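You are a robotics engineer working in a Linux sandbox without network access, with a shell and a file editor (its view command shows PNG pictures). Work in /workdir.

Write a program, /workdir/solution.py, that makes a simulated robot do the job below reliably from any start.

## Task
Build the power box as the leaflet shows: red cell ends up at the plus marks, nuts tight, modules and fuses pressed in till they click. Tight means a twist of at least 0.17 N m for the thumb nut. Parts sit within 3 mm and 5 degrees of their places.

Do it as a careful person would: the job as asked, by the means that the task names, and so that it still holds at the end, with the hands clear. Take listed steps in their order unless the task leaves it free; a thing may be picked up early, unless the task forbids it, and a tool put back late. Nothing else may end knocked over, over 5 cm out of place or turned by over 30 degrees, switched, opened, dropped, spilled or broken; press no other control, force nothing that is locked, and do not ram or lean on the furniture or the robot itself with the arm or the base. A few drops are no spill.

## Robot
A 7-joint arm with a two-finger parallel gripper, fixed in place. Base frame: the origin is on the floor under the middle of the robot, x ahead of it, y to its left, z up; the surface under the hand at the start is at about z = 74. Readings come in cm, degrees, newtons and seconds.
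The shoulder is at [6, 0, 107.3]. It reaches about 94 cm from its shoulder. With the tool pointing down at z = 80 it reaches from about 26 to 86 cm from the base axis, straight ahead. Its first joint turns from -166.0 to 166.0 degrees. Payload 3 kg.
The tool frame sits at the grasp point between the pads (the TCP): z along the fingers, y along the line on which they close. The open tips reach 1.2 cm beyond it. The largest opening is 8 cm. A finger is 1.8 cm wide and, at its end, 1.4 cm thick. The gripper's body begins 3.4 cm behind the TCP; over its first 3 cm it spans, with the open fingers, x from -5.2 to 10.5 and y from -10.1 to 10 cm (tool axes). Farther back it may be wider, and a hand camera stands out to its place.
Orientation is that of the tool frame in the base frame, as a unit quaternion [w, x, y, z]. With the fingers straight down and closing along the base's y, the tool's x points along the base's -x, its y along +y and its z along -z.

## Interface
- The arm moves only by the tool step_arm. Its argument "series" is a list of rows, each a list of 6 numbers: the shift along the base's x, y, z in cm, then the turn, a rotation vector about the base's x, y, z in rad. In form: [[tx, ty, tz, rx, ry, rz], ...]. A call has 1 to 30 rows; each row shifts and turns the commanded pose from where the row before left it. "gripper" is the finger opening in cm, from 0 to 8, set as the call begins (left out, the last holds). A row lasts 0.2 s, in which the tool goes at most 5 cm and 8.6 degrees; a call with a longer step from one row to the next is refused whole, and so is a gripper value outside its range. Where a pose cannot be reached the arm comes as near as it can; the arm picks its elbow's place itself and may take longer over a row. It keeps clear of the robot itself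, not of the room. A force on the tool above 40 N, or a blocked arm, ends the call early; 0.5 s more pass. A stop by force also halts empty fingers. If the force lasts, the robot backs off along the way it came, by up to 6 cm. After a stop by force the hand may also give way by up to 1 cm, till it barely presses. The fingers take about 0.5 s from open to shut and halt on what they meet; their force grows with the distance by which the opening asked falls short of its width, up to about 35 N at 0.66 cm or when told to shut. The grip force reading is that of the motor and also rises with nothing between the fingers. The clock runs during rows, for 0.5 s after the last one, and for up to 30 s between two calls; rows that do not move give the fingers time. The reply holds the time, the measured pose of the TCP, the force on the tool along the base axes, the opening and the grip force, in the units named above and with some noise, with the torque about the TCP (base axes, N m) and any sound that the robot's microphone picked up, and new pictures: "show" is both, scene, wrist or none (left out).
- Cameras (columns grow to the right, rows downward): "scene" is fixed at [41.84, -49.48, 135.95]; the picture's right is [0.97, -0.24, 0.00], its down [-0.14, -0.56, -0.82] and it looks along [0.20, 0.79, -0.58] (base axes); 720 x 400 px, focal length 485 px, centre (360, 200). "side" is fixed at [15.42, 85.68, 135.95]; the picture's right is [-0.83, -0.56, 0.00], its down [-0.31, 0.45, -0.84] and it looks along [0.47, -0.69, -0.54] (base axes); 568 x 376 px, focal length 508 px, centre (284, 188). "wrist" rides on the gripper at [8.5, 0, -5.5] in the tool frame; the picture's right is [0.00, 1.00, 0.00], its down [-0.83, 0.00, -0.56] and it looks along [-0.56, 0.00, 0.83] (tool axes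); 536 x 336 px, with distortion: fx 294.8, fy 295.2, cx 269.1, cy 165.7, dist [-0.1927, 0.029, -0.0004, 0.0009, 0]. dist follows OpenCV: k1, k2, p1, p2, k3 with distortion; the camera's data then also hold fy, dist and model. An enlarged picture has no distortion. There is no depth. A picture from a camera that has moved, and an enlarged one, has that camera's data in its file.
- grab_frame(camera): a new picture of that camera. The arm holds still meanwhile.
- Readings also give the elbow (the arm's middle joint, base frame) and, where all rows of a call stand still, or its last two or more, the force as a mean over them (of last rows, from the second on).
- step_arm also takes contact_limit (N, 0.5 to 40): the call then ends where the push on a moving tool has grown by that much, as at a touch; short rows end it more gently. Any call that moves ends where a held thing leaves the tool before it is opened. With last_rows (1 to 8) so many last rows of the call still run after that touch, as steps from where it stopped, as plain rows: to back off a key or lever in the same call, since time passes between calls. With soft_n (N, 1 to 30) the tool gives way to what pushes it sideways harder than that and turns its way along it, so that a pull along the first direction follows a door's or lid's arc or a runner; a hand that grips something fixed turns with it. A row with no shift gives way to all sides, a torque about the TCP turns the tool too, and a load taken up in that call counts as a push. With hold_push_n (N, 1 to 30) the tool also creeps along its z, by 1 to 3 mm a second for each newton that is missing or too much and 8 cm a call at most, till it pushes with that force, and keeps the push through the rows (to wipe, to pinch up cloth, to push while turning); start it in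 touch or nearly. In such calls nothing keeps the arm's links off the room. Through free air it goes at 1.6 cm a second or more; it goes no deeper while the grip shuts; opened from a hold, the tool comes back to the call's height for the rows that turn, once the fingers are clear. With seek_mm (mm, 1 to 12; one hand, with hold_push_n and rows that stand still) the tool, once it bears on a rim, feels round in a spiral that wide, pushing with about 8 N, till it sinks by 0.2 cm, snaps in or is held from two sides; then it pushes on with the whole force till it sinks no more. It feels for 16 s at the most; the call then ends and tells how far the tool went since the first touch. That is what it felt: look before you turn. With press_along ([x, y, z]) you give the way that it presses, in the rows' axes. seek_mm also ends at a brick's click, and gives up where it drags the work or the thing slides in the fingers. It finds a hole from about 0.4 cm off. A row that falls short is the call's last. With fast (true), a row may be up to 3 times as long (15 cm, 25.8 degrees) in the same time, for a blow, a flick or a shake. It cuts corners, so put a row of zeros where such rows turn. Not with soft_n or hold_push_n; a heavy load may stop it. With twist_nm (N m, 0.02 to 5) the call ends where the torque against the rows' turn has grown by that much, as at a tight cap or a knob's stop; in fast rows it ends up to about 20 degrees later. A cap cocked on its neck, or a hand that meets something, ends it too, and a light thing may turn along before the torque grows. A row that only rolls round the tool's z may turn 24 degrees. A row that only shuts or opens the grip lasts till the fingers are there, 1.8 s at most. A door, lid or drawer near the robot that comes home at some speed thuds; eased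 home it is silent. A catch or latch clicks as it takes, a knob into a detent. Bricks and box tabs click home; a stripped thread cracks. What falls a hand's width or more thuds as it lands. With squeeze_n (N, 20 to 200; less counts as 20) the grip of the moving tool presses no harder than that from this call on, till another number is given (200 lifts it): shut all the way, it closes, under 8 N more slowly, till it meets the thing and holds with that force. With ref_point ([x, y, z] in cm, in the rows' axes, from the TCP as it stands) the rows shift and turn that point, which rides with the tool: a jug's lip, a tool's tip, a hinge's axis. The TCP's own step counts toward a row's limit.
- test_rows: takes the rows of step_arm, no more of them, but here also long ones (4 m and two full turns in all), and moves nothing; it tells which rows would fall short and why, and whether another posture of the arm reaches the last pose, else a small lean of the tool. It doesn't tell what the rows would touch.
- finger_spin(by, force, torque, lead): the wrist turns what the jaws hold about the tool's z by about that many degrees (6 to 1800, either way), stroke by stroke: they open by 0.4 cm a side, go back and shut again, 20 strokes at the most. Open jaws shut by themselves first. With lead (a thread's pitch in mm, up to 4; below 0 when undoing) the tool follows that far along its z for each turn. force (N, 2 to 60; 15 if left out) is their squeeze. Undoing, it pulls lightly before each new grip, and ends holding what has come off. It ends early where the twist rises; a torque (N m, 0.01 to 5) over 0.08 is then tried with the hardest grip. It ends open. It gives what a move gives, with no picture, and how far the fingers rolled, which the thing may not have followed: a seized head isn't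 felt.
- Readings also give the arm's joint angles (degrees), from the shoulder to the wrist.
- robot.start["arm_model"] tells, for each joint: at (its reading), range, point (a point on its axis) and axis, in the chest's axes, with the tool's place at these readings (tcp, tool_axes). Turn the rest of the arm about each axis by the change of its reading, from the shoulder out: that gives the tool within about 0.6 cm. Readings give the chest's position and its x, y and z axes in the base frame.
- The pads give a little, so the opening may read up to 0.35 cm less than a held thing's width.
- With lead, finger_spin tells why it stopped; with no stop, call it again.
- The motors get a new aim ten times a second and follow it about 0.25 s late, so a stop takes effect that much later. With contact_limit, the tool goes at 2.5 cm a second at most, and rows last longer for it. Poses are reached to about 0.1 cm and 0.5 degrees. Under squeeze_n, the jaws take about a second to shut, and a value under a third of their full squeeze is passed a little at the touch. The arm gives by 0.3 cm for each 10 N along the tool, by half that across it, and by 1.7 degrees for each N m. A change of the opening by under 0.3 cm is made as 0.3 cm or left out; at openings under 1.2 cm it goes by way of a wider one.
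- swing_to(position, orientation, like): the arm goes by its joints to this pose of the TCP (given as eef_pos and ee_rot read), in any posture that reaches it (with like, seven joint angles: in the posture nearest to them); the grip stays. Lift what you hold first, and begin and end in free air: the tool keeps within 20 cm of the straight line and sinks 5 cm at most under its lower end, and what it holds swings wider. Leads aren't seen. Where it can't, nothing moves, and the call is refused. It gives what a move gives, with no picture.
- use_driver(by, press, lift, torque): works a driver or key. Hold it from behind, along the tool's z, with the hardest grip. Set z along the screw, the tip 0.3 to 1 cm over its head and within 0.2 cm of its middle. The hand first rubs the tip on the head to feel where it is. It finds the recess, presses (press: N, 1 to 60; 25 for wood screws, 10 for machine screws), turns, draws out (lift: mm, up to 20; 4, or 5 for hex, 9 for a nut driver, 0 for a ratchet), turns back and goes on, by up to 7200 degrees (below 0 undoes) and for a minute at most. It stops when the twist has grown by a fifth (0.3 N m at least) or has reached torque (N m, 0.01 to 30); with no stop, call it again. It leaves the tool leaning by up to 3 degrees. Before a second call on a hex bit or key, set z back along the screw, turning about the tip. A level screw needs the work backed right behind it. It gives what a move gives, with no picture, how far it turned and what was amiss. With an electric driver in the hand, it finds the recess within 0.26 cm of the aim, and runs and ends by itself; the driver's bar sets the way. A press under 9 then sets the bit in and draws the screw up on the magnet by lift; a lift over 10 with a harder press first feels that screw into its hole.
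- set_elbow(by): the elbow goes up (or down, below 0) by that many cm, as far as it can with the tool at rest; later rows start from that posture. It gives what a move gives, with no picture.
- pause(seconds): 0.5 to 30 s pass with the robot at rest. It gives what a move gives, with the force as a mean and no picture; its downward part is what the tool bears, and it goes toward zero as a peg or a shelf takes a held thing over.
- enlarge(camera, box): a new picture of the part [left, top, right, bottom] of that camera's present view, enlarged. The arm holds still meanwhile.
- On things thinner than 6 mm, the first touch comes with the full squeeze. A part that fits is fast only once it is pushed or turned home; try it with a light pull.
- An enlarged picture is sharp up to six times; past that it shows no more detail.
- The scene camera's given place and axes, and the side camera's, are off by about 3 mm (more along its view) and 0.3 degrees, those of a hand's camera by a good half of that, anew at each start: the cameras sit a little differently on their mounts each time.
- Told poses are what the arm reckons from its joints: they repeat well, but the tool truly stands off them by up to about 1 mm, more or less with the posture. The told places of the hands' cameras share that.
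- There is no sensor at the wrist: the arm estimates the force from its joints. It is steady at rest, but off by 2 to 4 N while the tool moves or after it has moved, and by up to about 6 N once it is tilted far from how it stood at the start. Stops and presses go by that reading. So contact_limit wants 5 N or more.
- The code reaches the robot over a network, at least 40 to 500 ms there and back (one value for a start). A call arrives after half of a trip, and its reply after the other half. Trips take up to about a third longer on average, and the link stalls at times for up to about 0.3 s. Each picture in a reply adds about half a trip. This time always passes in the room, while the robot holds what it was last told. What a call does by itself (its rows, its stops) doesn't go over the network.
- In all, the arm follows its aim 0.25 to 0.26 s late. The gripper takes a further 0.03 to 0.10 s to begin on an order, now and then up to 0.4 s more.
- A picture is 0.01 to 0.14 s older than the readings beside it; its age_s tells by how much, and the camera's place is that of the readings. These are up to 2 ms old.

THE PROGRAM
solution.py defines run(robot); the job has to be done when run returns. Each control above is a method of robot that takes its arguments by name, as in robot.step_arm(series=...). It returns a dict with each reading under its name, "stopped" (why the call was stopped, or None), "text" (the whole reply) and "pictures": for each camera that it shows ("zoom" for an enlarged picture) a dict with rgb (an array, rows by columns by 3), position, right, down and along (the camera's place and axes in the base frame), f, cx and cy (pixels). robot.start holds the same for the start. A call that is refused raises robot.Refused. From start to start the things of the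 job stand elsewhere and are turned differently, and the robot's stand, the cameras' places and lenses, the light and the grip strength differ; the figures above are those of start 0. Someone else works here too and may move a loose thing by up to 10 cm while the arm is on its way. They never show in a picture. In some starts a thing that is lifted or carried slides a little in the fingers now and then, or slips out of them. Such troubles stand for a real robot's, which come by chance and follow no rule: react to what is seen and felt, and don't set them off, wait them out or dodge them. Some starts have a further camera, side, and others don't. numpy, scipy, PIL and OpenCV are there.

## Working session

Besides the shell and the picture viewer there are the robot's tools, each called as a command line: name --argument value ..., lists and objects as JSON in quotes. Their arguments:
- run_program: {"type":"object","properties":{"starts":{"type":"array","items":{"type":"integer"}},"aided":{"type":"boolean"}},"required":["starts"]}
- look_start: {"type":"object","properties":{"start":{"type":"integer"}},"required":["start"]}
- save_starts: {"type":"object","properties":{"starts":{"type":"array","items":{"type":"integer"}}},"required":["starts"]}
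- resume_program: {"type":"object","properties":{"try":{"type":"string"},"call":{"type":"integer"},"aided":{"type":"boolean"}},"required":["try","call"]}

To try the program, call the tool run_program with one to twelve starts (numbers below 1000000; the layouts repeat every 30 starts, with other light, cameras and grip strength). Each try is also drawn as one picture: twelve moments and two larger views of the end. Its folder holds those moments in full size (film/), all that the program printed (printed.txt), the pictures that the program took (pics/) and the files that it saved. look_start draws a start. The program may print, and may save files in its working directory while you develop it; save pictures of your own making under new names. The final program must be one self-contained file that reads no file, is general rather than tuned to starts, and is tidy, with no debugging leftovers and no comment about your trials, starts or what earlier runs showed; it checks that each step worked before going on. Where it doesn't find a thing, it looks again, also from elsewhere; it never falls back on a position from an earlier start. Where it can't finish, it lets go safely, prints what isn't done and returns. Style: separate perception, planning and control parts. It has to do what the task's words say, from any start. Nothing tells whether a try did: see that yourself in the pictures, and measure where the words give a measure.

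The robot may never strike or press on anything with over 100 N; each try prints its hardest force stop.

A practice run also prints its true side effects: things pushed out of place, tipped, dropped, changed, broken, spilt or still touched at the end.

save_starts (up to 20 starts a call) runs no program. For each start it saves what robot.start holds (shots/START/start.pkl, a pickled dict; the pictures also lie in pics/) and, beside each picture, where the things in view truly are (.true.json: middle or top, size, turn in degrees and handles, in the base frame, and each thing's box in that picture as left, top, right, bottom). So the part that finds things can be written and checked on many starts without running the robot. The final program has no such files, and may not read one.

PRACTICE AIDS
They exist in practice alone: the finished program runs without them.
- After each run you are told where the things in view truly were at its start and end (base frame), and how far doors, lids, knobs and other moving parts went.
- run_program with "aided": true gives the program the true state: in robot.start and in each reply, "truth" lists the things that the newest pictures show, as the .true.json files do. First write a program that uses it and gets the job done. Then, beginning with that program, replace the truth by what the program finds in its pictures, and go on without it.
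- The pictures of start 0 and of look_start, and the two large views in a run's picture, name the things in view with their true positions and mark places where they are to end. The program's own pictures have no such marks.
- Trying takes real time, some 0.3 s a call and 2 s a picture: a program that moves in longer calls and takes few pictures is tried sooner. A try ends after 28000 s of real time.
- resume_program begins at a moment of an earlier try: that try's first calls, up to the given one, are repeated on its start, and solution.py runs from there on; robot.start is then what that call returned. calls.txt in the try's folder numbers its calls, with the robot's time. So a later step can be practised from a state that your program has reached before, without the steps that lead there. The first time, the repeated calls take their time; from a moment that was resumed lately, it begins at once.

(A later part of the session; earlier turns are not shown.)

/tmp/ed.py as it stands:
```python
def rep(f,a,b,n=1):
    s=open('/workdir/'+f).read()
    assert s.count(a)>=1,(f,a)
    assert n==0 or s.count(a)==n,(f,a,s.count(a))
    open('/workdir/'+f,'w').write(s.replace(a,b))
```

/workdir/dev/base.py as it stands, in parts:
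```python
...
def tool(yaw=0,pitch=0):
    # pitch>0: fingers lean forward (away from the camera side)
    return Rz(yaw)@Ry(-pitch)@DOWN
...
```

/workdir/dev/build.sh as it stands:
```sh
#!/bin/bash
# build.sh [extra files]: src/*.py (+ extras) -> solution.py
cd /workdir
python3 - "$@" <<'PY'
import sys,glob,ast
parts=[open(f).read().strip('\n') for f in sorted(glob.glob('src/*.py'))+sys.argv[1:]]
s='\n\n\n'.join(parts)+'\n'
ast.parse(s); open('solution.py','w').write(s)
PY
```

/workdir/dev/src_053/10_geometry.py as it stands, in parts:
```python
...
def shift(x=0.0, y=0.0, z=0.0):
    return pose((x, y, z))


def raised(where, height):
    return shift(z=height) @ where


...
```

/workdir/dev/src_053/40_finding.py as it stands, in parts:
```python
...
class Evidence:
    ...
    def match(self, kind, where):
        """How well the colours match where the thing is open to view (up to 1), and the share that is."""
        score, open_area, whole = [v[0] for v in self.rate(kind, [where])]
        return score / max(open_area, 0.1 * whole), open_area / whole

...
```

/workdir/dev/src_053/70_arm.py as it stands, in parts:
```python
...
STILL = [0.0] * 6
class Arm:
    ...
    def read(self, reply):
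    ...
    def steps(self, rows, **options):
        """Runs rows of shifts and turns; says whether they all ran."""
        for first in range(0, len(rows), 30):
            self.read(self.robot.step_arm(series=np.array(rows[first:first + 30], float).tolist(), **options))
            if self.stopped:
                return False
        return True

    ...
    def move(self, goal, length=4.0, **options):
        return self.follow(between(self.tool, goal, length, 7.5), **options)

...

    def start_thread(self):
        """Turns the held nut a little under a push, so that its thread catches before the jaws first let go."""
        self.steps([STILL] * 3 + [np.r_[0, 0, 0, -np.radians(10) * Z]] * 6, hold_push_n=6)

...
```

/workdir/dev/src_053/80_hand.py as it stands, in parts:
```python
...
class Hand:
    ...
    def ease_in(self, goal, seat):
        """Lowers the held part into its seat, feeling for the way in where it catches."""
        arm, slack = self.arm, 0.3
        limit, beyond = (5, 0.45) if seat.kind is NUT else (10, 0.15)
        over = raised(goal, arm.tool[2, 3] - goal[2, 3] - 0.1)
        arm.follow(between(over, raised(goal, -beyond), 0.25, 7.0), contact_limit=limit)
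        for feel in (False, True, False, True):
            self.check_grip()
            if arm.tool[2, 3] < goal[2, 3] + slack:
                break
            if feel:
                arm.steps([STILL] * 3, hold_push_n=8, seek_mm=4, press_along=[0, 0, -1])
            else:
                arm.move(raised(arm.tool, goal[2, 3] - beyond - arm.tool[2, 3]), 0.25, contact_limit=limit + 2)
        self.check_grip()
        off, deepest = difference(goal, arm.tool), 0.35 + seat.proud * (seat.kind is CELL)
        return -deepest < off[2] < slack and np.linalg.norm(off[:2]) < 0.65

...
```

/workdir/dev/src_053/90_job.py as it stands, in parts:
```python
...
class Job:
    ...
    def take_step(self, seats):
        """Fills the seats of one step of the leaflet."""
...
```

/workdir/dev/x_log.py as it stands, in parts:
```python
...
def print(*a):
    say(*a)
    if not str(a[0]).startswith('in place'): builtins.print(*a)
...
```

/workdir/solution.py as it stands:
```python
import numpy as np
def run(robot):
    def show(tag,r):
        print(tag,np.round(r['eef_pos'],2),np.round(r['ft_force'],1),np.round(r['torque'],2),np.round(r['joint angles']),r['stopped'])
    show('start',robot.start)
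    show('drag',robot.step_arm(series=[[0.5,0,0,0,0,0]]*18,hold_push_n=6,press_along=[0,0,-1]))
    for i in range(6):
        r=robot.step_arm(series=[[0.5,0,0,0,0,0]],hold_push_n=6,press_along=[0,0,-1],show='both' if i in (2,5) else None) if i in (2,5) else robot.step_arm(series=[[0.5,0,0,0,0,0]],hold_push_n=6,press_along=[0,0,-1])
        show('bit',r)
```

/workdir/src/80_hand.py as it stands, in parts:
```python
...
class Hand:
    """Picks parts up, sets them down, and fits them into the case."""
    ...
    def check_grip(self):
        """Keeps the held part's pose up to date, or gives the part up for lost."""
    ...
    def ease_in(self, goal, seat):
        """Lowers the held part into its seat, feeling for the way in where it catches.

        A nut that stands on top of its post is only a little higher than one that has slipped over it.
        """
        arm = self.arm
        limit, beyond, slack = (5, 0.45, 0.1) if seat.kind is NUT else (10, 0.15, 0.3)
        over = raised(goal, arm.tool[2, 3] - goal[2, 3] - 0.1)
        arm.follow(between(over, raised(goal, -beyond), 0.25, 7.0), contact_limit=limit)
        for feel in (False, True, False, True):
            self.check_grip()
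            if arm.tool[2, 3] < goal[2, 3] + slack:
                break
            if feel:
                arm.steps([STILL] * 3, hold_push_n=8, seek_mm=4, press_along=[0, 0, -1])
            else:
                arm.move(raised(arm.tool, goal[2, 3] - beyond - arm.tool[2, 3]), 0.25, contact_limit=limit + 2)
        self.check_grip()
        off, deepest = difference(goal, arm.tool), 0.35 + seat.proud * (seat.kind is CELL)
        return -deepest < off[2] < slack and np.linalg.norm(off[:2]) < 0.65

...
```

View /workdir/view/a.png

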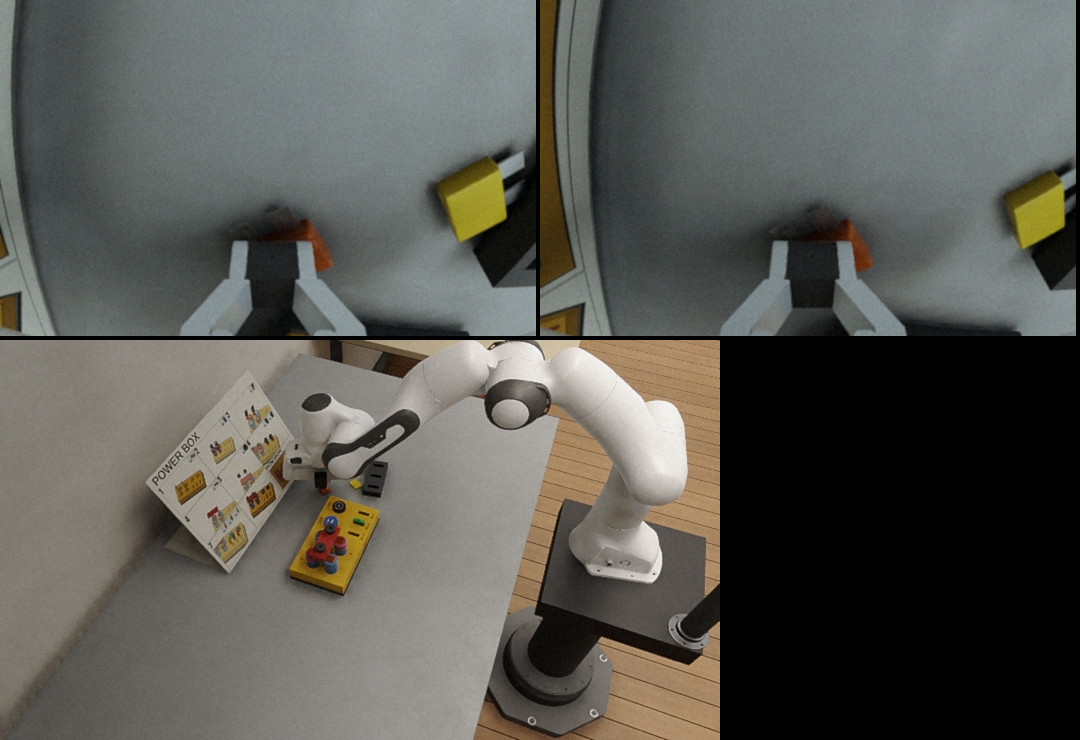

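```bash
cd /workdir && cat > dev/x_res.py <<'EOF'
RESUME='/workdir/runs/053_start1339/state0194.pkl'
def experiment(job):
    offs=[(0.22,0.0),(-0.12,0.25),(0,0),(0,0)]
    inner=Hand.ease_in
    Hand.ease_in=lambda s,goal,seat: inner(s,shift(*offs.pop(0))@goal,seat)
    job.take_step(job.steps[3])
EOF
dev/build.sh dev/x_log.py dev/x_res.py
```

```text
(no output)
```

resume_program --try "053_start1339" --call 194 --aided true

```text
start 1339: the program ran to its end; ended at 811 s after 44 calls; force stops 0; side effects: none; picture: runs/058_start1339/film.png
truly, at the start (base frame, cm): power box case middle [67.0, 25.4, 79.8], turned -90.0 degrees; battery cell middle [71.4, 43.5, 77.5], turned 22.0 degrees; battery cell middle [78.9, 43.5, 75.6], turned 24.0 degrees; battery cell middle [51.5, 51.3, 75.6], turned 135.0 degrees; battery cell middle [65.8, 46.1, 77.5], turned -4.0 degrees; copper link middle [45.5, 31.7, 74.6], turned -7.0 degrees; copper link middle [81.3, 20.6, 74.6], turned -6.0 degrees; clamp plate middle [53.1, 22.1, 74.5], turned -84.0 degrees; thumb nut middle [50.7, 38.0, 74.8], turned -63.0 degrees; thumb nut middle [53.4, 32.0, 74.8], turned 77.0 degrees; yellow fuse middle [70.2, 3.4, 74.4], turned -118.0 degrees; green fuse middle [66.7, -3.6, 76.1], turned -80.0 degrees; orange fuse middle [66.3, 8.6, 74.4], turned -38.0 degrees; usb module middle [77.9, 2.5, 76.0], turned 16.0 degrees; lamp module middle [81.2, 10.1, 76.0], turned -43.0 degrees
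truly, at the end (base frame, cm): power box case middle [67.0, 25.5, 79.8], turned -89.0 degrees; battery cell middle [64.6, 34.1, 79.0], turned 24.0 degrees; battery cell middle [69.2, 34.1, 79.0], turned 162.0 degrees; battery cell middle [64.7, 28.5, 79.0], turned -44.0 degrees; battery cell middle [69.3, 28.5, 79.0], turned -18.0 degrees; copper link middle [66.9, 28.4, 83.1], turned -89.0 degrees; copper link middle [66.8, 34.1, 83.1], turned 91.0 degrees; clamp plate middle [66.9, 31.2, 84.3], turned -89.0 degrees; thumb nut middle [67.0, 28.5, 85.6], turned -145.0 degrees; thumb nut middle [66.9, 34.1, 85.6], turned 94.0 degrees; yellow fuse middle [70.2, 3.4, 74.4], turned -118.0 degrees; green fuse middle [66.7, -3.6, 76.1], turned -80.0 degrees; orange fuse middle [66.3, 8.6, 74.4], turned -38.0 degrees; usb module middle [77.9, 2.5, 76.0], turned 16.0 degrees; lamp module middle [81.2, 10.1, 76.0], turned -43.0 degrees; power box leaflet middle [97.0, 20.7, 87.3], turned -92.0 degrees
not done: the usb module, the lamp module, the yellow fuse, the green fuse, the orange fuse
```

```bash
cd /workdir && cut -c1-190 runs/058_start1339/log.txt | grep -v "fingers rolled: 900"; cat > dev/x_res.py <<'EOF'
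RESUME='/workdir/runs/053_start1339/state0352.pkl'
def experiment(job):
    job.take_step(job.steps[3])
EOF
dev/build.sh dev/x_log.py dev/x_res.py
```

```text
[198 416s] PLAN thumb nut [53.4, 31.9, 74.9] HOME yaw 15>15 pitch -0>0 w 2.45 open 4.45 level 14 true-est [-0.03, 0.07, -0.12] tilt 0/0 dyaw 0
[201 425s]  hover corr [0.03, 0.0] [np.float64(1.0)] true-est [-0.02, 0.04, -0.12] tilt 0/0 dyaw 0
[204 431s]  gap 2.24 [0.0, 0.5, -0.3]
[206 434s]  hold: nominal true-est [-0.04, 0.06, 0.05] tilt 0/0 dyaw 0
[206 434s]     tight [0.0, 0.0, 0.03] [0.0, -0.1, -0.0] sup 0.93 true-est [-0.05, 0.05, 0.02] tilt 0/0 dyaw 0
[206 434s]    case [-0.03, 0.05, -0.0] sup 0.98 true-est [-0.05, 0.05, -0.04] tilt 0/0 dyaw -0
[208 438s]  ease_in True calls 2 [0.01, 0.11, 0.05] [0.7, 0.5, -1.3]
[209 441s]  thread [-0.06, -0.23, -0.14, 0.03, -0.2, -59.76] [-1.9, -3.1, 5.4] None
[212 597s]    ! fingers rolled: 324.0
[212 597s]    ! stopped: the twist at the wrist rose to the torque asked for
[212 597s]  spin 0.35 ['fingers rolled: 324.0', 'stopped: the twist at the wrist rose to the torque asked for'] [66.97, 34.04, 86.38] [0.4, -0.2, -1.5]
[213 608s]    ! fingers rolled: 2.0
[213 608s]    ! stopped: the twist at the wrist rose to the torque asked for
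[213 608s]  spin 0.35 ['fingers rolled: 2.0', 'stopped: the twist at the wrist rose to the torque asked for'] [66.98, 34.04, 86.39] [0.2, 0.9, -0.5]
[215 610s]    case [-0.03, 0.04, 0.47] sup 0.91 true-est [-0.02, 0.02, -0.04] tilt 0/0 dyaw 0
[215 610s]  inspect [-0.07, 0.0] sup 0.99 true-est [0.0, 0.0, -0.05] tilt 0/0 dyaw 0
[215 610s] in place: a thumb nut
[219 613s] PLAN thumb nut [50.7, 37.9, 74.9] HOME yaw 30>16 pitch -0>0 w 2.45 open 4.45 level 14 true-est [-0.04, 0.11, -0.12] tilt 0/0 dyaw 0
[222 621s]  hover corr [0.04, 0.0] [np.float64(1.0)] true-est [-0.01, 0.12, -0.12] tilt 0/0 dyaw 0
[225 627s]  gap 2.34 [-0.3, -0.3, -0.3]
[227 631s]  hold: nominal true-est [-0.06, 0.07, 0.05] tilt 0/0 dyaw 0
[227 631s]     tight [0.03, -0.01, 0.04] [-0.0, -0.1, 0.0] sup 0.91 true-est [-0.09, 0.07, 0.01] tilt 0/0 dyaw 0
[227 631s]    case [-0.01, 0.02, -0.01] sup 1.0 true-est [-0.01, 0.0, -0.04] tilt 0/0 dyaw 0
[230 641s]    ! stopped in row 3: it sank and bears again, or is held from two sides; the commanded pose is now the measured one
[230 641s]  ease_in True calls 3 [0.06, -0.22, -0.01] [0.8, 0.5, -1.4]
[231 644s]  thread [0.0, -0.01, -0.01, -0.19, -0.13, -59.33] [-2.6, -1.1, 5.3] None
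[234 796s]    ! fingers rolled: 321.0
[234 796s]    ! stopped: it turns too hard, or the strokes slip, at about 0.30 N m
[234 796s]  spin 0.3 ['fingers rolled: 321.0', 'stopped: it turns too hard, or the strokes slip, at about 0.30 N m'] [66.92, 28.47, 86.56] [-0.5, -0.3, -1.1]
[235 809s]    ! fingers rolled: 17.0
[235 809s]    ! stopped: the twist at the wrist rose to the torque asked for
[235 809s]  spin 0.35 ['fingers rolled: 17.0', 'stopped: the twist at the wrist rose to the torque asked for'] [66.93, 28.49, 86.55] [0.5, 0.6, 0.2]
[237 810s]    case [-0.01, 0.04, 0.09] sup 0.96 true-est [-0.0, 0.06, -0.04] tilt 0/0 dyaw 0
[237 810s]  inspect [-0.11, 0.0] sup 0.99 true-est [0.03, 0.04, -0.01] tilt 0/0 dyaw 0
[237 810s] in place: a thumb nut
[238 811s] not done: the usb module, the lamp module, the yellow fuse, the green fuse, the orange fuse
[238 811s] END real 565 cpu 3
```

resume_program --try "053_start1339" --call 352 --aided true

```text
start 1339: the program ran to its end; ended at 1144 s after 40 calls; force stops 0; side effects: none; picture: runs/059_start1339/film.png
truly, at the start (base frame, cm): power box case middle [67.0, 25.4, 79.8], turned -90.0 degrees; battery cell middle [71.4, 43.5, 77.5], turned 22.0 degrees; battery cell middle [78.9, 43.5, 75.6], turned 24.0 degrees; battery cell middle [51.5, 51.3, 75.6], turned 135.0 degrees; battery cell middle [65.8, 46.1, 77.5], turned -4.0 degrees; copper link middle [45.5, 31.7, 74.6], turned -7.0 degrees; copper link middle [81.3, 20.6, 74.6], turned -6.0 degrees; clamp plate middle [53.1, 22.1, 74.5], turned -84.0 degrees; thumb nut middle [50.7, 38.0, 74.8], turned -63.0 degrees; thumb nut middle [53.4, 32.0, 74.8], turned 77.0 degrees; yellow fuse middle [70.2, 3.4, 74.4], turned -118.0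 degrees; green fuse middle [66.7, -3.6, 76.1], turned -80.0 degrees; orange fuse middle [66.3, 8.6, 74.4], turned -38.0 degrees; usb module middle [77.9, 2.5, 76.0], turned 16.0 degrees; lamp module middle [81.2, 10.1, 76.0], turned -43.0 degrees
truly, at the end (base frame, cm): power box case middle [67.1, 25.4, 79.8], turned -90.0 degrees; battery cell middle [64.7, 34.0, 79.0], turned 23.0 degrees; battery cell middle [69.4, 33.9, 79.0], turned 162.0 degrees; battery cell middle [64.7, 28.4, 79.0], turned -45.0 degrees; battery cell middle [69.4, 28.4, 79.0], turned -18.0 degrees; copper link middle [67.1, 28.3, 83.1], turned -90.0 degrees; copper link middle [67.1, 34.1, 83.1], turned 90.0 degrees; clamp plate middle [67.1, 31.1, 84.3], turned -90.0 degrees; thumb nut middle [67.0, 34.0, 85.6], turned -110.0 degrees; thumb nut middle [67.0, 28.4, 85.6], turned -97.0 degrees; yellow fuse middle [70.2, 3.4, 74.4], turned -118.0 degrees; green fuse middle [66.7, -3.6, 76.1], turned -80.0 degrees; orange fuse middle [66.3, 8.6, 74.4], turned -38.0 degrees; usb module middle [77.9, 2.5, 76.0], turned 16.0 degrees; lamp module middle [81.2, 10.1, 76.0], turned -43.0 degrees; power box leaflet middle [97.0, 20.7, 87.3], turned -92.0 degrees
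not done: the usb module, the lamp module, the yellow fuse, the green fuse, the orange fuse
```

```bash
cd /workdir && cut -c1-190 runs/059_start1339/log.txt | grep -v "fingers rolled: 900"
```

```text
[354 922s]  scene + [('thumb nut', [52.0, 30.0, 75.0])] - []
[357 924s]  scene + [('thumb nut', [52.0, 30.0, 75.0])] - [('thumb nut', [52.0, 30.0, 75.0])]
[357 924s]        thumb nut [52.1, 30.1, 74.1] 1 sup 0.58
[357 924s]        thumb nut [51.3, 29.9, 74.6] 1 sup 0.97
[357 924s]        thumb nut [52.4, 30.8, 74.6] 1 sup 0.56
[357 924s]        thumb nut [52.8, 29.8, 74.6] 1 sup 0.5
[357 924s]        thumb nut [51.7, 30.7, 74.6] 1 sup 0.43
[357 924s]        thumb nut [51.3, 29.8, 74.6] 1 sup 0.97
[357 924s] PLAN thumb nut [51.9, 30.0, 75.2] stage [52.0, 30.0] yaw 16>15 pitch -18>29 w 2.45 open 4.45 level 4 true-est [0.01, 0.08, -0.08] tilt 47/47 dyaw 0
[360 933s]  hover corr [0.05, 0.24] [np.float64(0.95)] true-est [0.06, 0.06, -0.08] tilt 47/47 dyaw 0
[363 939s]  gap 2.18 [-0.8, -1.5, -1.0]
[366 942s]  hold: nominal true-est [-0.12, 0.05, 0.13] tilt 0/0 dyaw 0
[366 942s]     tight [0.03, -0.0, 0.01] [-0.0, -0.2, 0.1] sup 0.93 true-est [-0.14, 0.05, 0.11] tilt 0/0 dyaw 0
[368 946s]  release: tool-goal [0.01, -0.04, -0.01, 0.38, 0.02, 0.35] [2.6, -0.2, -0.9]
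[375 955s] PLAN thumb nut [52.1, 30.0, 74.9] HOME yaw 15>15 pitch -0>0 w 2.45 open 4.45 level 14 true-est [-0.05, 0.02, -0.12] tilt 0/0 dyaw 0
[378 963s]  hover corr [0.08, 0.0] [np.float64(1.0)] true-est [0.03, 0.01, -0.12] tilt 0/0 dyaw 0
[381 970s]  gap 2.18 [0.4, 0.1, -1.7]
[383 973s]  hold: nominal true-est [-0.03, 0.01, 0.06] tilt 0/0 dyaw 0
[383 973s]     tight [-0.01, -0.01, 0.01] [-0.0, -0.1, 0.0] sup 0.77 true-est [-0.02, 0.01, 0.05] tilt 0/0 dyaw 0
[383 973s]    case [-0.07, 0.01, 0.02] sup 0.99 true-est [0.03, 0.08, -0.04] tilt 0/0 dyaw -0
[384 976s]  ease_in True calls 1 [-0.03, 0.02, -0.04] [-0.6, -0.6, -0.2]
[385 978s]  thread [0.02, 0.05, -0.02, 0.1, -0.11, -59.62] [-3.4, -0.3, 6.8] None
[388 1124s]    ! fingers rolled: 285.0
[388 1124s]    ! stopped: it turns too hard, or the strokes slip, at about 0.27 N m
[388 1124s]  spin 0.27 ['fingers rolled: 285.0', 'stopped: it turns too hard, or the strokes slip, at about 0.27 N m'] [67.05, 28.34, 86.34] [-1.1, 0.2, -0.6]
[389 1141s]    ! fingers rolled: 83.0
[389 1141s]    ! stopped: the twist at the wrist rose to the torque asked for
[389 1141s]  spin 0.35 ['fingers rolled: 83.0', 'stopped: the twist at the wrist rose to the torque asked for'] [67.06, 28.32, 86.34] [0.0, 0.4, -0.6]
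[391 1142s]    case [-0.01, 0.05, -0.0] sup 1.0 true-est [0.04, 0.03, -0.04] tilt 0/0 dyaw -0
[391 1142s]  inspect [-0.09, 0.0] sup 0.99 true-est [-0.05, 0.02, -0.03] tilt 0/0 dyaw 0
[391 1142s] in place: a thumb nut
[392 1144s] not done: the usb module, the lamp module, the yellow fuse, the green fuse, the orange fuse
[392 1144s] END real 732 cpu 4
```

```bash
cd /workdir && python3 - <<'EOF'
exec(open('dev/ed.py').read())
rep('src/80_hand.py','''            if feel:
''','''            if feel or seat.kind is NUT:
''')
EOF
cat > dev/x_res.py <<'EOF'
RESUME='/workdir/runs/053_start1339/state0194.pkl'
def experiment(job):
    offs=[(0.22,0.0),(-0.25,-0.15),(0,0),(0,0)]
    inner=Hand.ease_in
    Hand.ease_in=lambda s,goal,seat: inner(s,shift(*offs.pop(0))@goal,seat)
    job.take_step(job.steps[3])
EOF
dev/build.sh dev/x_log.py dev/x_res.py; sed -n '/def ease_in/,/def insert/p' src/80_hand.py
```

```text
    def ease_in(self, goal, seat):
        """Lowers the held part into its seat, feeling for the way in where it catches.

        A nut that stands on top of its post is only a little higher than one that has slipped over it.
        """
        arm = self.arm
        limit, beyond, slack = (5, 0.45, 0.1) if seat.kind is NUT else (10, 0.15, 0.3)
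        over = raised(goal, arm.tool[2, 3] - goal[2, 3] - 0.1)
        arm.follow(between(over, raised(goal, -beyond), 0.25, 7.0), contact_limit=limit)
        for feel in (False, True, False, True):
            self.check_grip()
            if arm.tool[2, 3] < goal[2, 3] + slack:
                break
            if feel or seat.kind is NUT:
                arm.steps([STILL] * 3, hold_push_n=8, seek_mm=4, press_along=[0, 0, -1])
            else:
                arm.move(raised(arm.tool, goal[2, 3] - beyond - arm.tool[2, 3]), 0.25, contact_limit=limit + 2)
        self.check_grip()
        off, deepest = difference(goal, arm.tool), 0.35 + seat.proud * (seat.kind is CELL)
        return -deepest < off[2] < slack and np.linalg.norm(off[:2]) < 0.65

    def insert(self, seat, local):
```

resume_program --try "053_start1339" --call 194 --aided true

```text
start 1339: the program ran to its end; ended at 859 s after 49 calls; force stops 0; side effects: none; picture: runs/060_start1339/film.png
truly, at the start (base frame, cm): power box case middle [67.0, 25.4, 79.8], turned -90.0 degrees; battery cell middle [71.4, 43.5, 77.5], turned 22.0 degrees; battery cell middle [78.9, 43.5, 75.6], turned 24.0 degrees; battery cell middle [51.5, 51.3, 75.6], turned 135.0 degrees; battery cell middle [65.8, 46.1, 77.5], turned -4.0 degrees; copper link middle [45.5, 31.7, 74.6], turned -7.0 degrees; copper link middle [81.3, 20.6, 74.6], turned -6.0 degrees; clamp plate middle [53.1, 22.1, 74.5], turned -84.0 degrees; thumb nut middle [50.7, 38.0, 74.8], turned -63.0 degrees; thumb nut middle [53.4, 32.0, 74.8], turned 77.0 degrees; yellow fuse middle [70.2, 3.4, 74.4], turned -118.0 degrees; green fuse middle [66.7, -3.6, 76.1], turned -80.0 degrees; orange fuse middle [66.3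, 8.6, 74.4], turned -38.0 degrees; usb module middle [77.9, 2.5, 76.0], turned 16.0 degrees; lamp module middle [81.2, 10.1, 76.0], turned -43.0 degrees
truly, at the end (base frame, cm): power box case middle [66.6, 25.1, 79.8], turned -89.0 degrees; battery cell middle [64.2, 33.7, 79.0], turned 24.0 degrees; battery cell middle [68.8, 33.7, 79.0], turned 162.0 degrees; battery cell middle [64.3, 28.1, 79.0], turned -44.0 degrees; battery cell middle [68.9, 28.1, 79.0], turned -18.0 degrees; copper link middle [66.5, 28.1, 83.1], turned -88.0 degrees; copper link middle [66.4, 33.7, 83.1], turned 92.0 degrees; clamp plate middle [66.5, 30.8, 84.3], turned -88.0 degrees; thumb nut middle [66.6, 28.1, 85.6], turned 177.0 degrees; thumb nut middle [66.4, 33.7, 85.6], turned 66.0 degrees; yellow fuse middle [70.2, 3.4, 74.4], turned -118.0 degrees; green fuse middle [66.7, -3.6, 76.1], turned -80.0 degrees; orange fuse middle [66.3, 8.6, 74.4], turned -38.0 degrees; usb module middle [77.9, 2.5, 76.0], turned 16.0 degrees; lamp module middle [81.2, 10.1, 76.0], turned -43.0 degrees; power box leaflet middle [97.0, 20.7, 87.3], turned -92.0 degrees
not done: the usb module, the lamp module, the yellow fuse, the green fuse, the orange fuse
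```

```bash
cd /workdir && cut -c1-170 runs/060_start1339/log.txt | grep -E "ease_in|thread|spin|seek|sank|setback|in place|inspect"
```

```text
[208 444s]    ! stopped in row 3: it sank and bears again, or is held from two sides; the commanded pose is now the measured one
[208 444s]  ease_in True calls 2 [-0.07, 0.06, -0.07] [-0.3, 1.2, -0.1]
[209 446s]  thread [0.02, 0.05, -0.02, 0.25, 0.11, -59.84] [-3.3, -1.6, 5.8] None
[212 602s]  spin 0.35 ['fingers rolled: 299.0', 'stopped: the twist at the wrist rose to the torque asked for'] [67.0, 34.02, 86.31] [-0.1, -0.6, -0.9]
[213 614s]  spin 0.35 ['fingers rolled: 2.0', 'stopped: the twist at the wrist rose to the torque asked for'] [67.01, 34.03, 86.3] [-0.5, 1.3, -0.5]
[215 615s]  inspect [-0.07, 0.0] sup 0.96 true-est [0.0, 0.06, -0.05] tilt 0/0 dyaw 0
[215 615s] in place: a thumb nut
[229 645s]    ! stopped in row 3: it sank and bears again, or is held from two sides; the commanded pose is now the measured one
[230 648s]    ! stopped in row 3: it sank and bears again, or is held from two sides; the commanded pose is now the measured one
[231 655s]    ! stopped in row 3: it sank and bears again, or is held from two sides; the commanded pose is now the measured one
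[232 672s]  ease_in False calls 5 [0.28, 0.16, 0.13] [11.6, 10.9, 2.2]
[235 675s]  ease_in True calls 1 [0.06, 0.02, -0.17] [5.0, 3.9, -3.1]
[236 678s]  thread [-0.01, -0.06, -0.05, 0.21, 0.13, -59.72] [1.1, 6.9, 4.9] None
[239 828s]  spin 0.31 ['fingers rolled: 295.0', 'stopped: it turns too hard, or the strokes slip, at about 0.31 N m'] [66.58, 28.01, 86.57] [1.0, 0.7, -0.4]
[240 857s]  spin 0.35 ['fingers rolled: 156.0', 'stopped: the twist at the wrist rose to the torque asked for'] [66.71, 28.06, 86.63] [0.1, 0.3, -1.3]
[242 858s]  inspect [-0.09, 0.0] sup 0.99 true-est [0.05, 0.06, -0.03] tilt 0/0 dyaw 0
[242 858s] in place: a thumb nut
```

```bash
cd /workdir && awk -F'[][ ]' '$2>=219' runs/060_start1339/log.txt | cut -c1-190; grep -E "^2(2[6-9]|3[0-6]) " runs/060_start1339/calls.txt
```

```text
[219 619s] PLAN thumb nut [50.8, 37.9, 74.9] HOME yaw 30>16 pitch -0>0 w 2.45 open 4.45 level 14 true-est [-0.06, 0.12, -0.12] tilt 0/0 dyaw 0
[222 628s]  hover corr [0.08, 0.0] [np.float64(1.0)] true-est [0.02, 0.14, -0.12] tilt 0/0 dyaw 0
[225 634s]  gap 2.34 [0.0, 0.1, -0.7]
[227 638s]  hold: nominal true-est [-0.06, 0.03, -0.03] tilt 0/0 dyaw 0
[227 638s]     tight [-0.05, -0.03, -0.01] [-0.0, -0.1, -0.0] sup 0.89 true-est [-0.01, 0.06, -0.02] tilt 0/0 dyaw 0
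[227 638s]    case [0.01, 0.03, 0.08] sup 1.0 true-est [0.0, 0.04, -0.04] tilt 0/0 dyaw 0
[229 645s]    ! stopped in row 3: it sank and bears again, or is held from two sides; the commanded pose is now the measured one
[230 648s]    ! stopped in row 3: it sank and bears again, or is held from two sides; the commanded pose is now the measured one
[231 655s]    ! stopped in row 3: it sank and bears again, or is held from two sides; the commanded pose is now the measured one
[232 672s]  ease_in False calls 5 [0.28, 0.16, 0.13] [11.6, 10.9, 2.2]
[234 673s]  hold: nominal true-est [0.1, 0.01, 0.26] tilt 0/1 dyaw 0
[234 673s]     tight [0.04, 0.0, 0.02] [0.0, -0.0, -0.0] sup 0.06 true-est [0.06, 0.01, 0.24] tilt 0/1 dyaw 0
[234 673s]     slid [-0.02, -0.0, 0.32] [-0.0, -1.4, 0.0] sup 0.97 true-est [0.13, 0.02, -0.06] tilt 0/2 dyaw 0
[234 673s]    case [-0.43, -0.3, 0.5] sup 0.93 true-est [0.04, 0.04, -0.04] tilt 0/0 dyaw -0
[235 675s]  ease_in True calls 1 [0.06, 0.02, -0.17] [5.0, 3.9, -3.1]
[236 678s]  thread [-0.01, -0.06, -0.05, 0.21, 0.13, -59.72] [1.1, 6.9, 4.9] None
[237 736s]    ! fingers rolled: 900.0
[238 795s]    ! fingers rolled: 900.0
[239 828s]    ! fingers rolled: 295.0
[239 828s]    ! stopped: it turns too hard, or the strokes slip, at about 0.31 N m
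[239 828s]  spin 0.31 ['fingers rolled: 295.0', 'stopped: it turns too hard, or the strokes slip, at about 0.31 N m'] [66.58, 28.01, 86.57] [1.0, 0.7, -0.4]
[240 857s]    ! fingers rolled: 156.0
[240 857s]    ! stopped: the twist at the wrist rose to the torque asked for
[240 857s]  spin 0.35 ['fingers rolled: 156.0', 'stopped: the twist at the wrist rose to the torque asked for'] [66.71, 28.06, 86.63] [0.1, 0.3, -1.3]
[242 858s]    case [-0.03, -0.03, 0.22] sup 1.0 true-est [-0.03, 0.07, -0.04] tilt 0/0 dyaw -0
[242 858s]  inspect [-0.09, 0.0] sup 0.99 true-est [0.05, 0.06, -0.03] tilt 0/0 dyaw 0
[242 858s] in place: a thumb nut
[243 859s] not done: the usb module, the lamp module, the yellow fuse, the green fuse, the orange fuse
[243 859s] END real 592 cpu 3
226 637.9 s step_arm
227 638.1 s enlarge
228 640.5 s step_arm
229 645.0 s step_arm
230 648.5 s step_arm
231 654.7 s step_arm
232 672.0 s step_arm
233 673.4 s step_arm
234 673.6 s enlarge
235 675.3 s step_arm
236 677.9 s step_arm
```

```bash
cd /workdir && cp solution.py dev/sol_060.py && cat > solution.py <<'EOF'
import numpy as np
def run(robot):
    def show(tag,r):
        print(tag,np.round(r['eef_pos'],2),np.round(r['ft_force'],1),r['finger_gap'],[l[:70] for l in r['text'].splitlines() if not l.startswith(('time','eef','ee_','ft_','torque','finger_gap','gripper_f','joint','elbow','chest'))])
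    show('start',robot.start)
    S=[0.0]*6
    def pic():
        z=robot.enlarge(camera='wrist',box=[178,150,358,263]); t=[t for t in z.get('truth',[]) if t['name'] in('thumb nut','power box case')]
        print('   ',[(x['name'],np.round(x['centre'],2).tolist(),x['tilt']) for x in t])
    pic()
    for i in range(3):
        show('seek',robot.step_arm(series=[S]*3,hold_push_n=8,seek_mm=4,press_along=[0,0,-1])); pic()
EOF
```

```text
(no output)
```

resume_program --try "060_start1339" --call 228 --aided true

```text
start 1339: the program ran to its end; ended at 656 s after 7 calls; force stops 0; side effects: pb nut0 is still touched; picture: runs/061_start1339/film.png
truly, at the start (base frame, cm): power box case middle [67.0, 25.4, 79.8], turned -90.0 degrees; battery cell middle [71.4, 43.5, 77.5], turned 22.0 degrees; battery cell middle [78.9, 43.5, 75.6], turned 24.0 degrees; battery cell middle [51.5, 51.3, 75.6], turned 135.0 degrees; battery cell middle [65.8, 46.1, 77.5], turned -4.0 degrees; copper link middle [45.5, 31.7, 74.6], turned -7.0 degrees; copper link middle [81.3, 20.6, 74.6], turned -6.0 degrees; clamp plate middle [53.1, 22.1, 74.5], turned -84.0 degrees; thumb nut middle [50.7, 38.0, 74.8], turned -63.0 degrees; thumb nut middle [53.4, 32.0, 74.8], turned 77.0 degrees; yellow fuse middle [70.2, 3.4, 74.4], turned -118.0 degrees; green fuse middle [66.7, -3.6, 76.1], turned -80.0 degrees; orange fuse middle [66.3, 8.6, 74.4], turned -38.0 degrees; usb module middle [77.9, 2.5, 76.0], turned 16.0 degrees; lamp module middle [81.2, 10.1, 76.0], turned -43.0 degrees
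truly, at the end (base frame, cm): power box case middle [67.1, 25.4, 79.8], turned -89.0 degrees; battery cell middle [64.7, 34.1, 79.0], turned 23.0 degrees; battery cell middle [69.3, 34.0, 79.0], turned 162.0 degrees; battery cell middle [64.8, 28.5, 79.0], turned -45.0 degrees; battery cell middle [69.4, 28.4, 79.0], turned -18.0 degrees; copper link middle [67.0, 28.4, 83.1], turned -89.0 degrees; copper link middle [67.0, 34.0, 83.1], turned 90.0 degrees; clamp plate middle [66.9, 31.1, 84.3], turned -89.0 degrees; thumb nut middle [67.0, 28.4, 86.2], turned -85.0 degrees; thumb nut middle [67.0, 34.0, 85.6], turned 65.0 degrees; yellow fuse middle [70.2, 3.4, 74.4], turned -118.0 degrees; green fuse middle [66.7, -3.6, 76.1], turned -80.0 degrees; orange fuse middle [66.3, 8.6, 74.4], turned -38.0 degrees; usb module middle [77.9, 2.5, 76.0], turned 16.0 degrees; lamp module middle [81.2, 10.1, 76.0], turned -43.0 degrees; fuse holder middle [66.0, 0.3, 75.1], turned -80.0 degrees
start [66.87 28.33 86.99] [ 2.1  1.9 -0.5] 2.3 ['stopped in row 7: the force on the tool changed by as much as was aske']
    [('power box case', [67.1, 25.4, 79.8], 0), ('thumb nut', [67.0, 28.4, 86.2], 0), ('thumb nut', [67.0, 34.0, 85.6], 0)]
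seek [66.88 28.34 86.99] [ 0.7  0.7 -0.9] 2.3 ['mean force: [0.1, 0.54, 7.17]', 'the tool went since the first touch: [0.01, 0.01, 0.0]', 'stopped in row 3: it sank and bears again, or is held from two sides; ']
    [('power box case', [67.1, 25.4, 79.8], 0), ('thumb nut', [67.0, 28.4, 86.2], 0), ('thumb nut', [67.0, 34.0, 85.6], 0)]
seek [66.87 28.34 86.98] [ 0.9  0.3 -0.8] 2.3 ['mean force: [-0.36, -0.15, 6.43]', 'the tool went since the first touch: [0.0, 0.0, 0.0]', 'stopped in row 3: it sank and bears again, or is held from two sides; ']
    [('power box case', [67.1, 25.4, 79.8], 0), ('thumb nut', [67.0, 28.4, 86.2], 0), ('thumb nut', [67.0, 34.0, 85.6], 0)]
seek [66.88 28.34 86.98] [ 0.4  0.  -0.6] 2.3 ['mean force: [-0.67, -0.92, 6.9]', 'the tool went since the first touch: [0.0, 0.0, 0.0]', 'stopped in row 3: it sank and bears again, or is held from two sides; ']
    [('power box case', [67.1, 25.4, 79.8], 0), ('thumb nut', [67.0, 28.4, 86.2], 0), ('thumb nut', [67.0, 34.0, 85.6], 0)]
```

```bash
cd /workdir && python3 - <<'EOF'
exec(open('dev/ed.py').read())
rep('src/80_hand.py','''        arm = self.arm
        limit, beyond, slack = (5, 0.45, 0.1) if seat.kind is NUT else (10, 0.15, 0.3)
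''','''        arm, slack = self.arm, 0.3
        limit, beyond = (5, 0.45) if seat.kind is NUT else (10, 0.15)
''')
rep('src/80_hand.py','''        for feel in (False, True, False, True):
            self.check_grip()
            if arm.tool[2, 3] < goal[2, 3] + slack:
                break
            if feel or seat.kind is NUT:
                arm.steps([STILL] * 3, hold_push_n=8, seek_mm=4, press_along=[0, 0, -1])
            else:
                arm.move(raised(arm.tool, goal[2, 3] - beyond - arm.tool[2, 3]), 0.25, contact_limit=limit + 2)
        self.check_grip()
''','''        self.check_grip()
        if seat.kind is NUT and arm.tool[2, 3] > goal[2, 3] + 0.1 and not arm.feel_in():
            return False
        for feel in (False, True, False, True):
            if arm.tool[2, 3] < goal[2, 3] + slack:
                break
            if feel:
                arm.feel_in()
            else:
                arm.move(raised(arm.tool, goal[2, 3] - beyond - arm.tool[2, 3]), 0.25, contact_limit=limit + 2)
            self.check_grip()
''')
rep('src/70_arm.py','''    def start_thread(self):
''','''    def feel_in(self):
        """Feels round for the way down; says whether the held part sank, or is guided on both sides."""
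        self.steps([STILL] * 3, hold_push_n=8, seek_mm=4, press_along=[0, 0, -1])
        return "bears again" in self.text

    def start_thread(self):
''')
EOF
diff -r dev/src_053 src; dev/build.sh dev/x_log.py dev/x_res.py
```

```text
diff -r dev/src_053/20_models.py src/20_models.py
171c171
< NUT = Kind("thumb nut", nut_solids(), 0, (UPSIDE_DOWN, ON_X_FACE), 2)
---
> NUT = Kind("thumb nut", nut_solids(), 0, (UPSIDE_DOWN, ON_X_FACE, turn(Y, 47)), 2)
diff -r dev/src_053/70_arm.py src/70_arm.py
69a70,74
>     def feel_in(self):
>         """Feels round for the way down; says whether the held part sank, or is guided on both sides."""
>         self.steps([STILL] * 3, hold_push_n=8, seek_mm=4, press_along=[0, 0, -1])
>         return "bears again" in self.text
> 
diff -r dev/src_053/80_hand.py src/80_hand.py
79c79
<         if support < 0.35:
---
>         if support < (0.6 if part.kind is NUT else 0.35):
157c157,160
<         """Lowers the held part into its seat, feeling for the way in where it catches."""
---
>         """Lowers the held part into its seat, feeling for the way in where it catches.
> 
>         A nut that stands on top of its post is only a little higher than one that has slipped over it.
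>         """
161a165,167
>         self.check_grip()
>         if seat.kind is NUT and arm.tool[2, 3] > goal[2, 3] + 0.1 and not arm.feel_in():
>             return False
163d168
<             self.check_grip()
167c172
<                 arm.steps([STILL] * 3, hold_push_n=8, seek_mm=4, press_along=[0, 0, -1])
---
>                 arm.feel_in()
170c175
<         self.check_grip()
---
>             self.check_grip()
236a242
>             holding = arm.gap > self.width - 0.45
```

resume_program --try "053_start1339" --call 194 --aided true

```text
start 1339: the program ran to its end; ended at 809 s after 42 calls; force stops 0; side effects: none; picture: runs/062_start1339/film.png
truly, at the start (base frame, cm): power box case middle [67.0, 25.4, 79.8], turned -90.0 degrees; battery cell middle [71.4, 43.5, 77.5], turned 22.0 degrees; battery cell middle [78.9, 43.5, 75.6], turned 24.0 degrees; battery cell middle [51.5, 51.3, 75.6], turned 135.0 degrees; battery cell middle [65.8, 46.1, 77.5], turned -4.0 degrees; copper link middle [45.5, 31.7, 74.6], turned -7.0 degrees; copper link middle [81.3, 20.6, 74.6], turned -6.0 degrees; clamp plate middle [53.1, 22.1, 74.5], turned -84.0 degrees; thumb nut middle [50.7, 38.0, 74.8], turned -63.0 degrees; thumb nut middle [53.4, 32.0, 74.8], turned 77.0 degrees; yellow fuse middle [70.2, 3.4, 74.4], turned -118.0 degrees; green fuse middle [66.7, -3.6, 76.1], turned -80.0 degrees; orange fuse middle [66.3, 8.6, 74.4], turned -38.0 degrees; usb module middle [77.9, 2.5, 76.0], turned 16.0 degrees; lamp module middle [81.2, 10.1, 76.0], turned -43.0 degrees
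truly, at the end (base frame, cm): power box case middle [67.1, 25.4, 79.8], turned -90.0 degrees; battery cell middle [64.7, 34.0, 79.0], turned 24.0 degrees; battery cell middle [69.4, 33.9, 79.0], turned 162.0 degrees; battery cell middle [64.8, 28.4, 79.0], turned -45.0 degrees; battery cell middle [69.4, 28.4, 79.0], turned -18.0 degrees; copper link middle [67.1, 28.3, 83.1], turned -90.0 degrees; copper link middle [67.0, 34.0, 83.1], turned 91.0 degrees; clamp plate middle [67.0, 31.1, 84.3], turned -90.0 degrees; thumb nut middle [67.1, 28.4, 85.6], turned 151.0 degrees; thumb nut middle [67.0, 34.0, 85.6], turned 47.0 degrees; yellow fuse middle [70.2, 3.4, 74.4], turned -118.0 degrees; green fuse middle [66.7, -3.6, 76.1], turned -80.0 degrees; orange fuse middle [66.3, 8.6, 74.4], turned -38.0 degrees; usb module middle [77.9, 2.5, 76.0], turned 16.0 degrees; lamp module middle [81.2, 10.1, 76.0], turned -43.0 degrees; power box leaflet middle [97.0, 20.7, 87.3], turned -92.0 degrees
not done: the usb module, the lamp module, the yellow fuse, the green fuse, the orange fuse
```

```bash
cd /workdir && cut -c1-170 runs/062_start1339/log.txt | grep -E "ease_in|thread|spin|seek|sank|setback|in place|inspect"
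```

```text
[207 437s]  ease_in True calls 1 [0.05, -0.06, 0.07] [0.4, 0.1, -0.4]
[208 439s]  thread [-0.04, -0.05, -0.15, -0.12, -0.24, -59.9] [-4.0, -3.6, 5.1] None
[211 595s]  spin 0.35 ['fingers rolled: 325.0', 'stopped: the twist at the wrist rose to the torque asked for'] [67.05, 33.97, 86.28] [0.0, 0.2, -1.3]
[212 607s]  spin 0.35 ['fingers rolled: 2.0', 'stopped: the twist at the wrist rose to the torque asked for'] [67.06, 33.98, 86.28] [0.2, -0.2, -1.5]
[214 608s]  inspect [-0.07, 0.0] sup 0.98 true-est [-0.03, 0.1, -0.05] tilt 0/0 dyaw 0
[214 608s] in place: a thumb nut
[228 639s]    ! stopped in row 3: it sank and bears again, or is held from two sides; the commanded pose is now the measured one
[228 639s]  ease_in True calls 2 [-0.15, 0.02, -0.09] [0.1, 0.9, -1.4]
[229 642s]  thread [0.09, 0.41, -0.02, 0.12, -0.27, -59.31] [4.1, 7.8, 4.1] None
[232 791s]  spin 0.26 ['fingers rolled: 269.0', 'stopped: it turns too hard, or the strokes slip, at about 0.26 N m'] [67.08, 28.33, 86.41] [-0.4, -0.3, -1.3]
[233 806s]  spin 0.35 ['fingers rolled: 64.0', 'stopped: the twist at the wrist rose to the torque asked for'] [67.06, 28.3, 86.42] [0.6, 0.2, -0.1]
[235 807s]  inspect [-0.11, 0.0] sup 0.92 true-est [0.06, 0.07, -0.01] tilt 0/0 dyaw 0
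[235 807s] in place: a thumb nut
```

```bash
cd /workdir && dev/build.sh && wc solution.py && awk 'length>120' solution.py | wc -l; python3 -m pyflakes solution.py 2>&1 | head; grep -nE "truth|pickle|open\(|imwrite|RESUME|debug|TODO|trial|start [0-9]|sleep" solution.py; python3 - <<'EOF'
import ast,re,collections
s=open('/workdir/solution.py').read(); t=ast.parse(s)
names=[n.name for n in ast.walk(t) if isinstance(n,(ast.FunctionDef,ast.ClassDef))]
for n in t.body:
    if isinstance(n,ast.Assign):
        names+=[x.id for tg in n.targets for x in ast.walk(tg) if isinstance(x,ast.Name)]
print('used once only:',[n for n in set(names) if len(re.findall(r'\b'+n+r'\b',s))<2])
print([l for l in s.splitlines() if re.match(r'\s*(import|from) ',l)])
exec(compile(s,'solution.py','exec'),{})
print('loads')
EOF
cat src/50_kinematics.py; cp solution.py dev/final_candidate_1.py
```

```text
  2386  14376 120359 solution.py
0
python3.13: No module named pyflakes
used once only: []
['import itertools', 'import re', 'import cv2', 'import numpy as np', 'from scipy.spatial import ConvexHull, QhullError', 'from scipy.spatial.transform import Rotation']
loads

# ======================================================================================
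# Planning: the arm's joints
# ======================================================================================

DOWNWARD = pose(rotation=np.diag([-1.0, 1.0, -1.0]))


def aimed(yaw, pitch=0.0):
    """The tool pointing down, turned by yaw; a positive pitch lowers the camera's side."""
    return turn(Z, yaw) @ turn(Y, -pitch) @ DOWNWARD


class Kinematics:
    """Predicts the joint angles with which the arm holds a pose or follows a path."""

    def __init__(self, model, chest):
        self.home = np.array(model["at"], float)
        self.low, self.high = np.array(model["range"], float).T
        self.points = np.array(model["point"], float) + chest
        self.axes = np.array([unit(a) for a in model["axis"]])
        self.cross = np.array([np.cross(np.eye(3), a) for a in self.axes])
        self.squared = self.cross @ self.cross
        self.tool = pose(np.add(model["tcp"], chest), Rotation.from_matrix(np.array(model["tool_axes"]).T).as_matrix())

    def chain(self, joints):
        """The tool's pose, and a point on each joint's axis and that axis."""
        angles = np.radians(joints - self.home)[:, None, None]
        turns = np.eye(3) + np.sin(angles) * self.cross + (1 - np.cos(angles)) * self.squared
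        rotation, offset, points, axes = np.eye(3), np.zeros(3), np.empty((7, 3)), np.empty((7, 3))
        for i in range(7):
            points[i], axes[i] = rotation @ self.points[i] + offset, rotation @ self.axes[i]
            rotation = rotation @ turns[i]
            offset = points[i] - rotation @ self.points[i]
        return pose(offset, rotation) @ self.tool, points, axes

    def margin(self, joints):
        """Degrees to the nearest joint limit; a nearly straight elbow counts as one."""
        return min((joints - self.low).min(), (self.high - joints).min(), joints[3] - 30.0)

    def solve(self, goal, joints, rounds=6, relax=False):
        """Joint angles for a pose by the least change; with relax the elbow seeks an easy place."""
        for left in range(rounds, 0, -1):
            tool, points, axes = self.chain(joints)
            error = difference(tool, goal) * (0.01, 0.01, 0.01, 0.3, 0.3, 0.3)
            size = np.linalg.norm(error)
            if size < 3e-4 and not (relax and left > rounds / 3):
                return joints
            slopes = np.vstack([0.01 * np.cross(axes, tool[:3, 3] - points).T, 0.3 * axes.T])
            solver = slopes.T @ np.linalg.inv(slopes @ slopes.T + 1e-4 * np.eye(6))
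            step = np.degrees(solver @ error) * min(1.0, 0.12 / max(size, 1e-9))
            if relax and left > rounds / 3:
                pull = np.clip(self.low + 35 - joints, 0, None) - np.clip(joints - self.high + 35, 0, None)
                pull[2] -= 0.5 * joints[2]
                pull[4] -= 0.1 * joints[4]
                step += np.clip(pull - solver @ (slopes @ pull), -10, 10)
            joints = np.clip(joints + np.clip(step, -25, 25), self.low, self.high)
        return None

    def posture(self, goal):
        """An easy posture for a pose, clear of the joint limits, or None."""
        wrist = goal[:3, 3] - 21.0 * goal[:3, 2]
        level = turn(np.cross(goal[:3, 2], -Z) + 1e-9 * X, angle_between(goal[:3, 2], -Z)) @ goal
        roll = heading(wrist) - heading(-level[:3, 0])
        middle = (self.low[6] + self.high[6]) / 2
        seed = np.array([heading(wrist), 15.0, 0.0, 115.0, 0.0, 50.0, middle + wrapped(roll - middle)])
        joints = self.solve(goal, np.clip(seed, self.low, self.high), 24, relax=True)
        return joints if joints is not None and self.margin(joints) > 6.0 else None

    def follow(self, path, joints):
        """The joint angles along a path of poses, or None where the arm would not get through."""
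        track = []
        for goal in path:
            before, joints = joints, self.solve(goal, joints)
            if (joints is None or self.margin(joints) < min(3.0, self.margin(before))
                    or np.abs(joints - before).max() > 35):
                return None
            track.append(joints)
        return track

    def wrist_balls(self, joints):
        """Balls (centre, radius) that cover the wrist and the forearm."""
        tool, points, axes = self.chain(joints)
        wrist, forearm, side = points[5], axes[4], axes[5]
        return [(tool[:3, 3] - 21.5 * tool[:3, 2], 6.2), (wrist - 1.0 * side, 6.0), (wrist + 6.5 * side, 6.5),
                (wrist - 10 * forearm + 7 * side, 6.5), (wrist - 20 * forearm + 3 * side, 8.0)]
```

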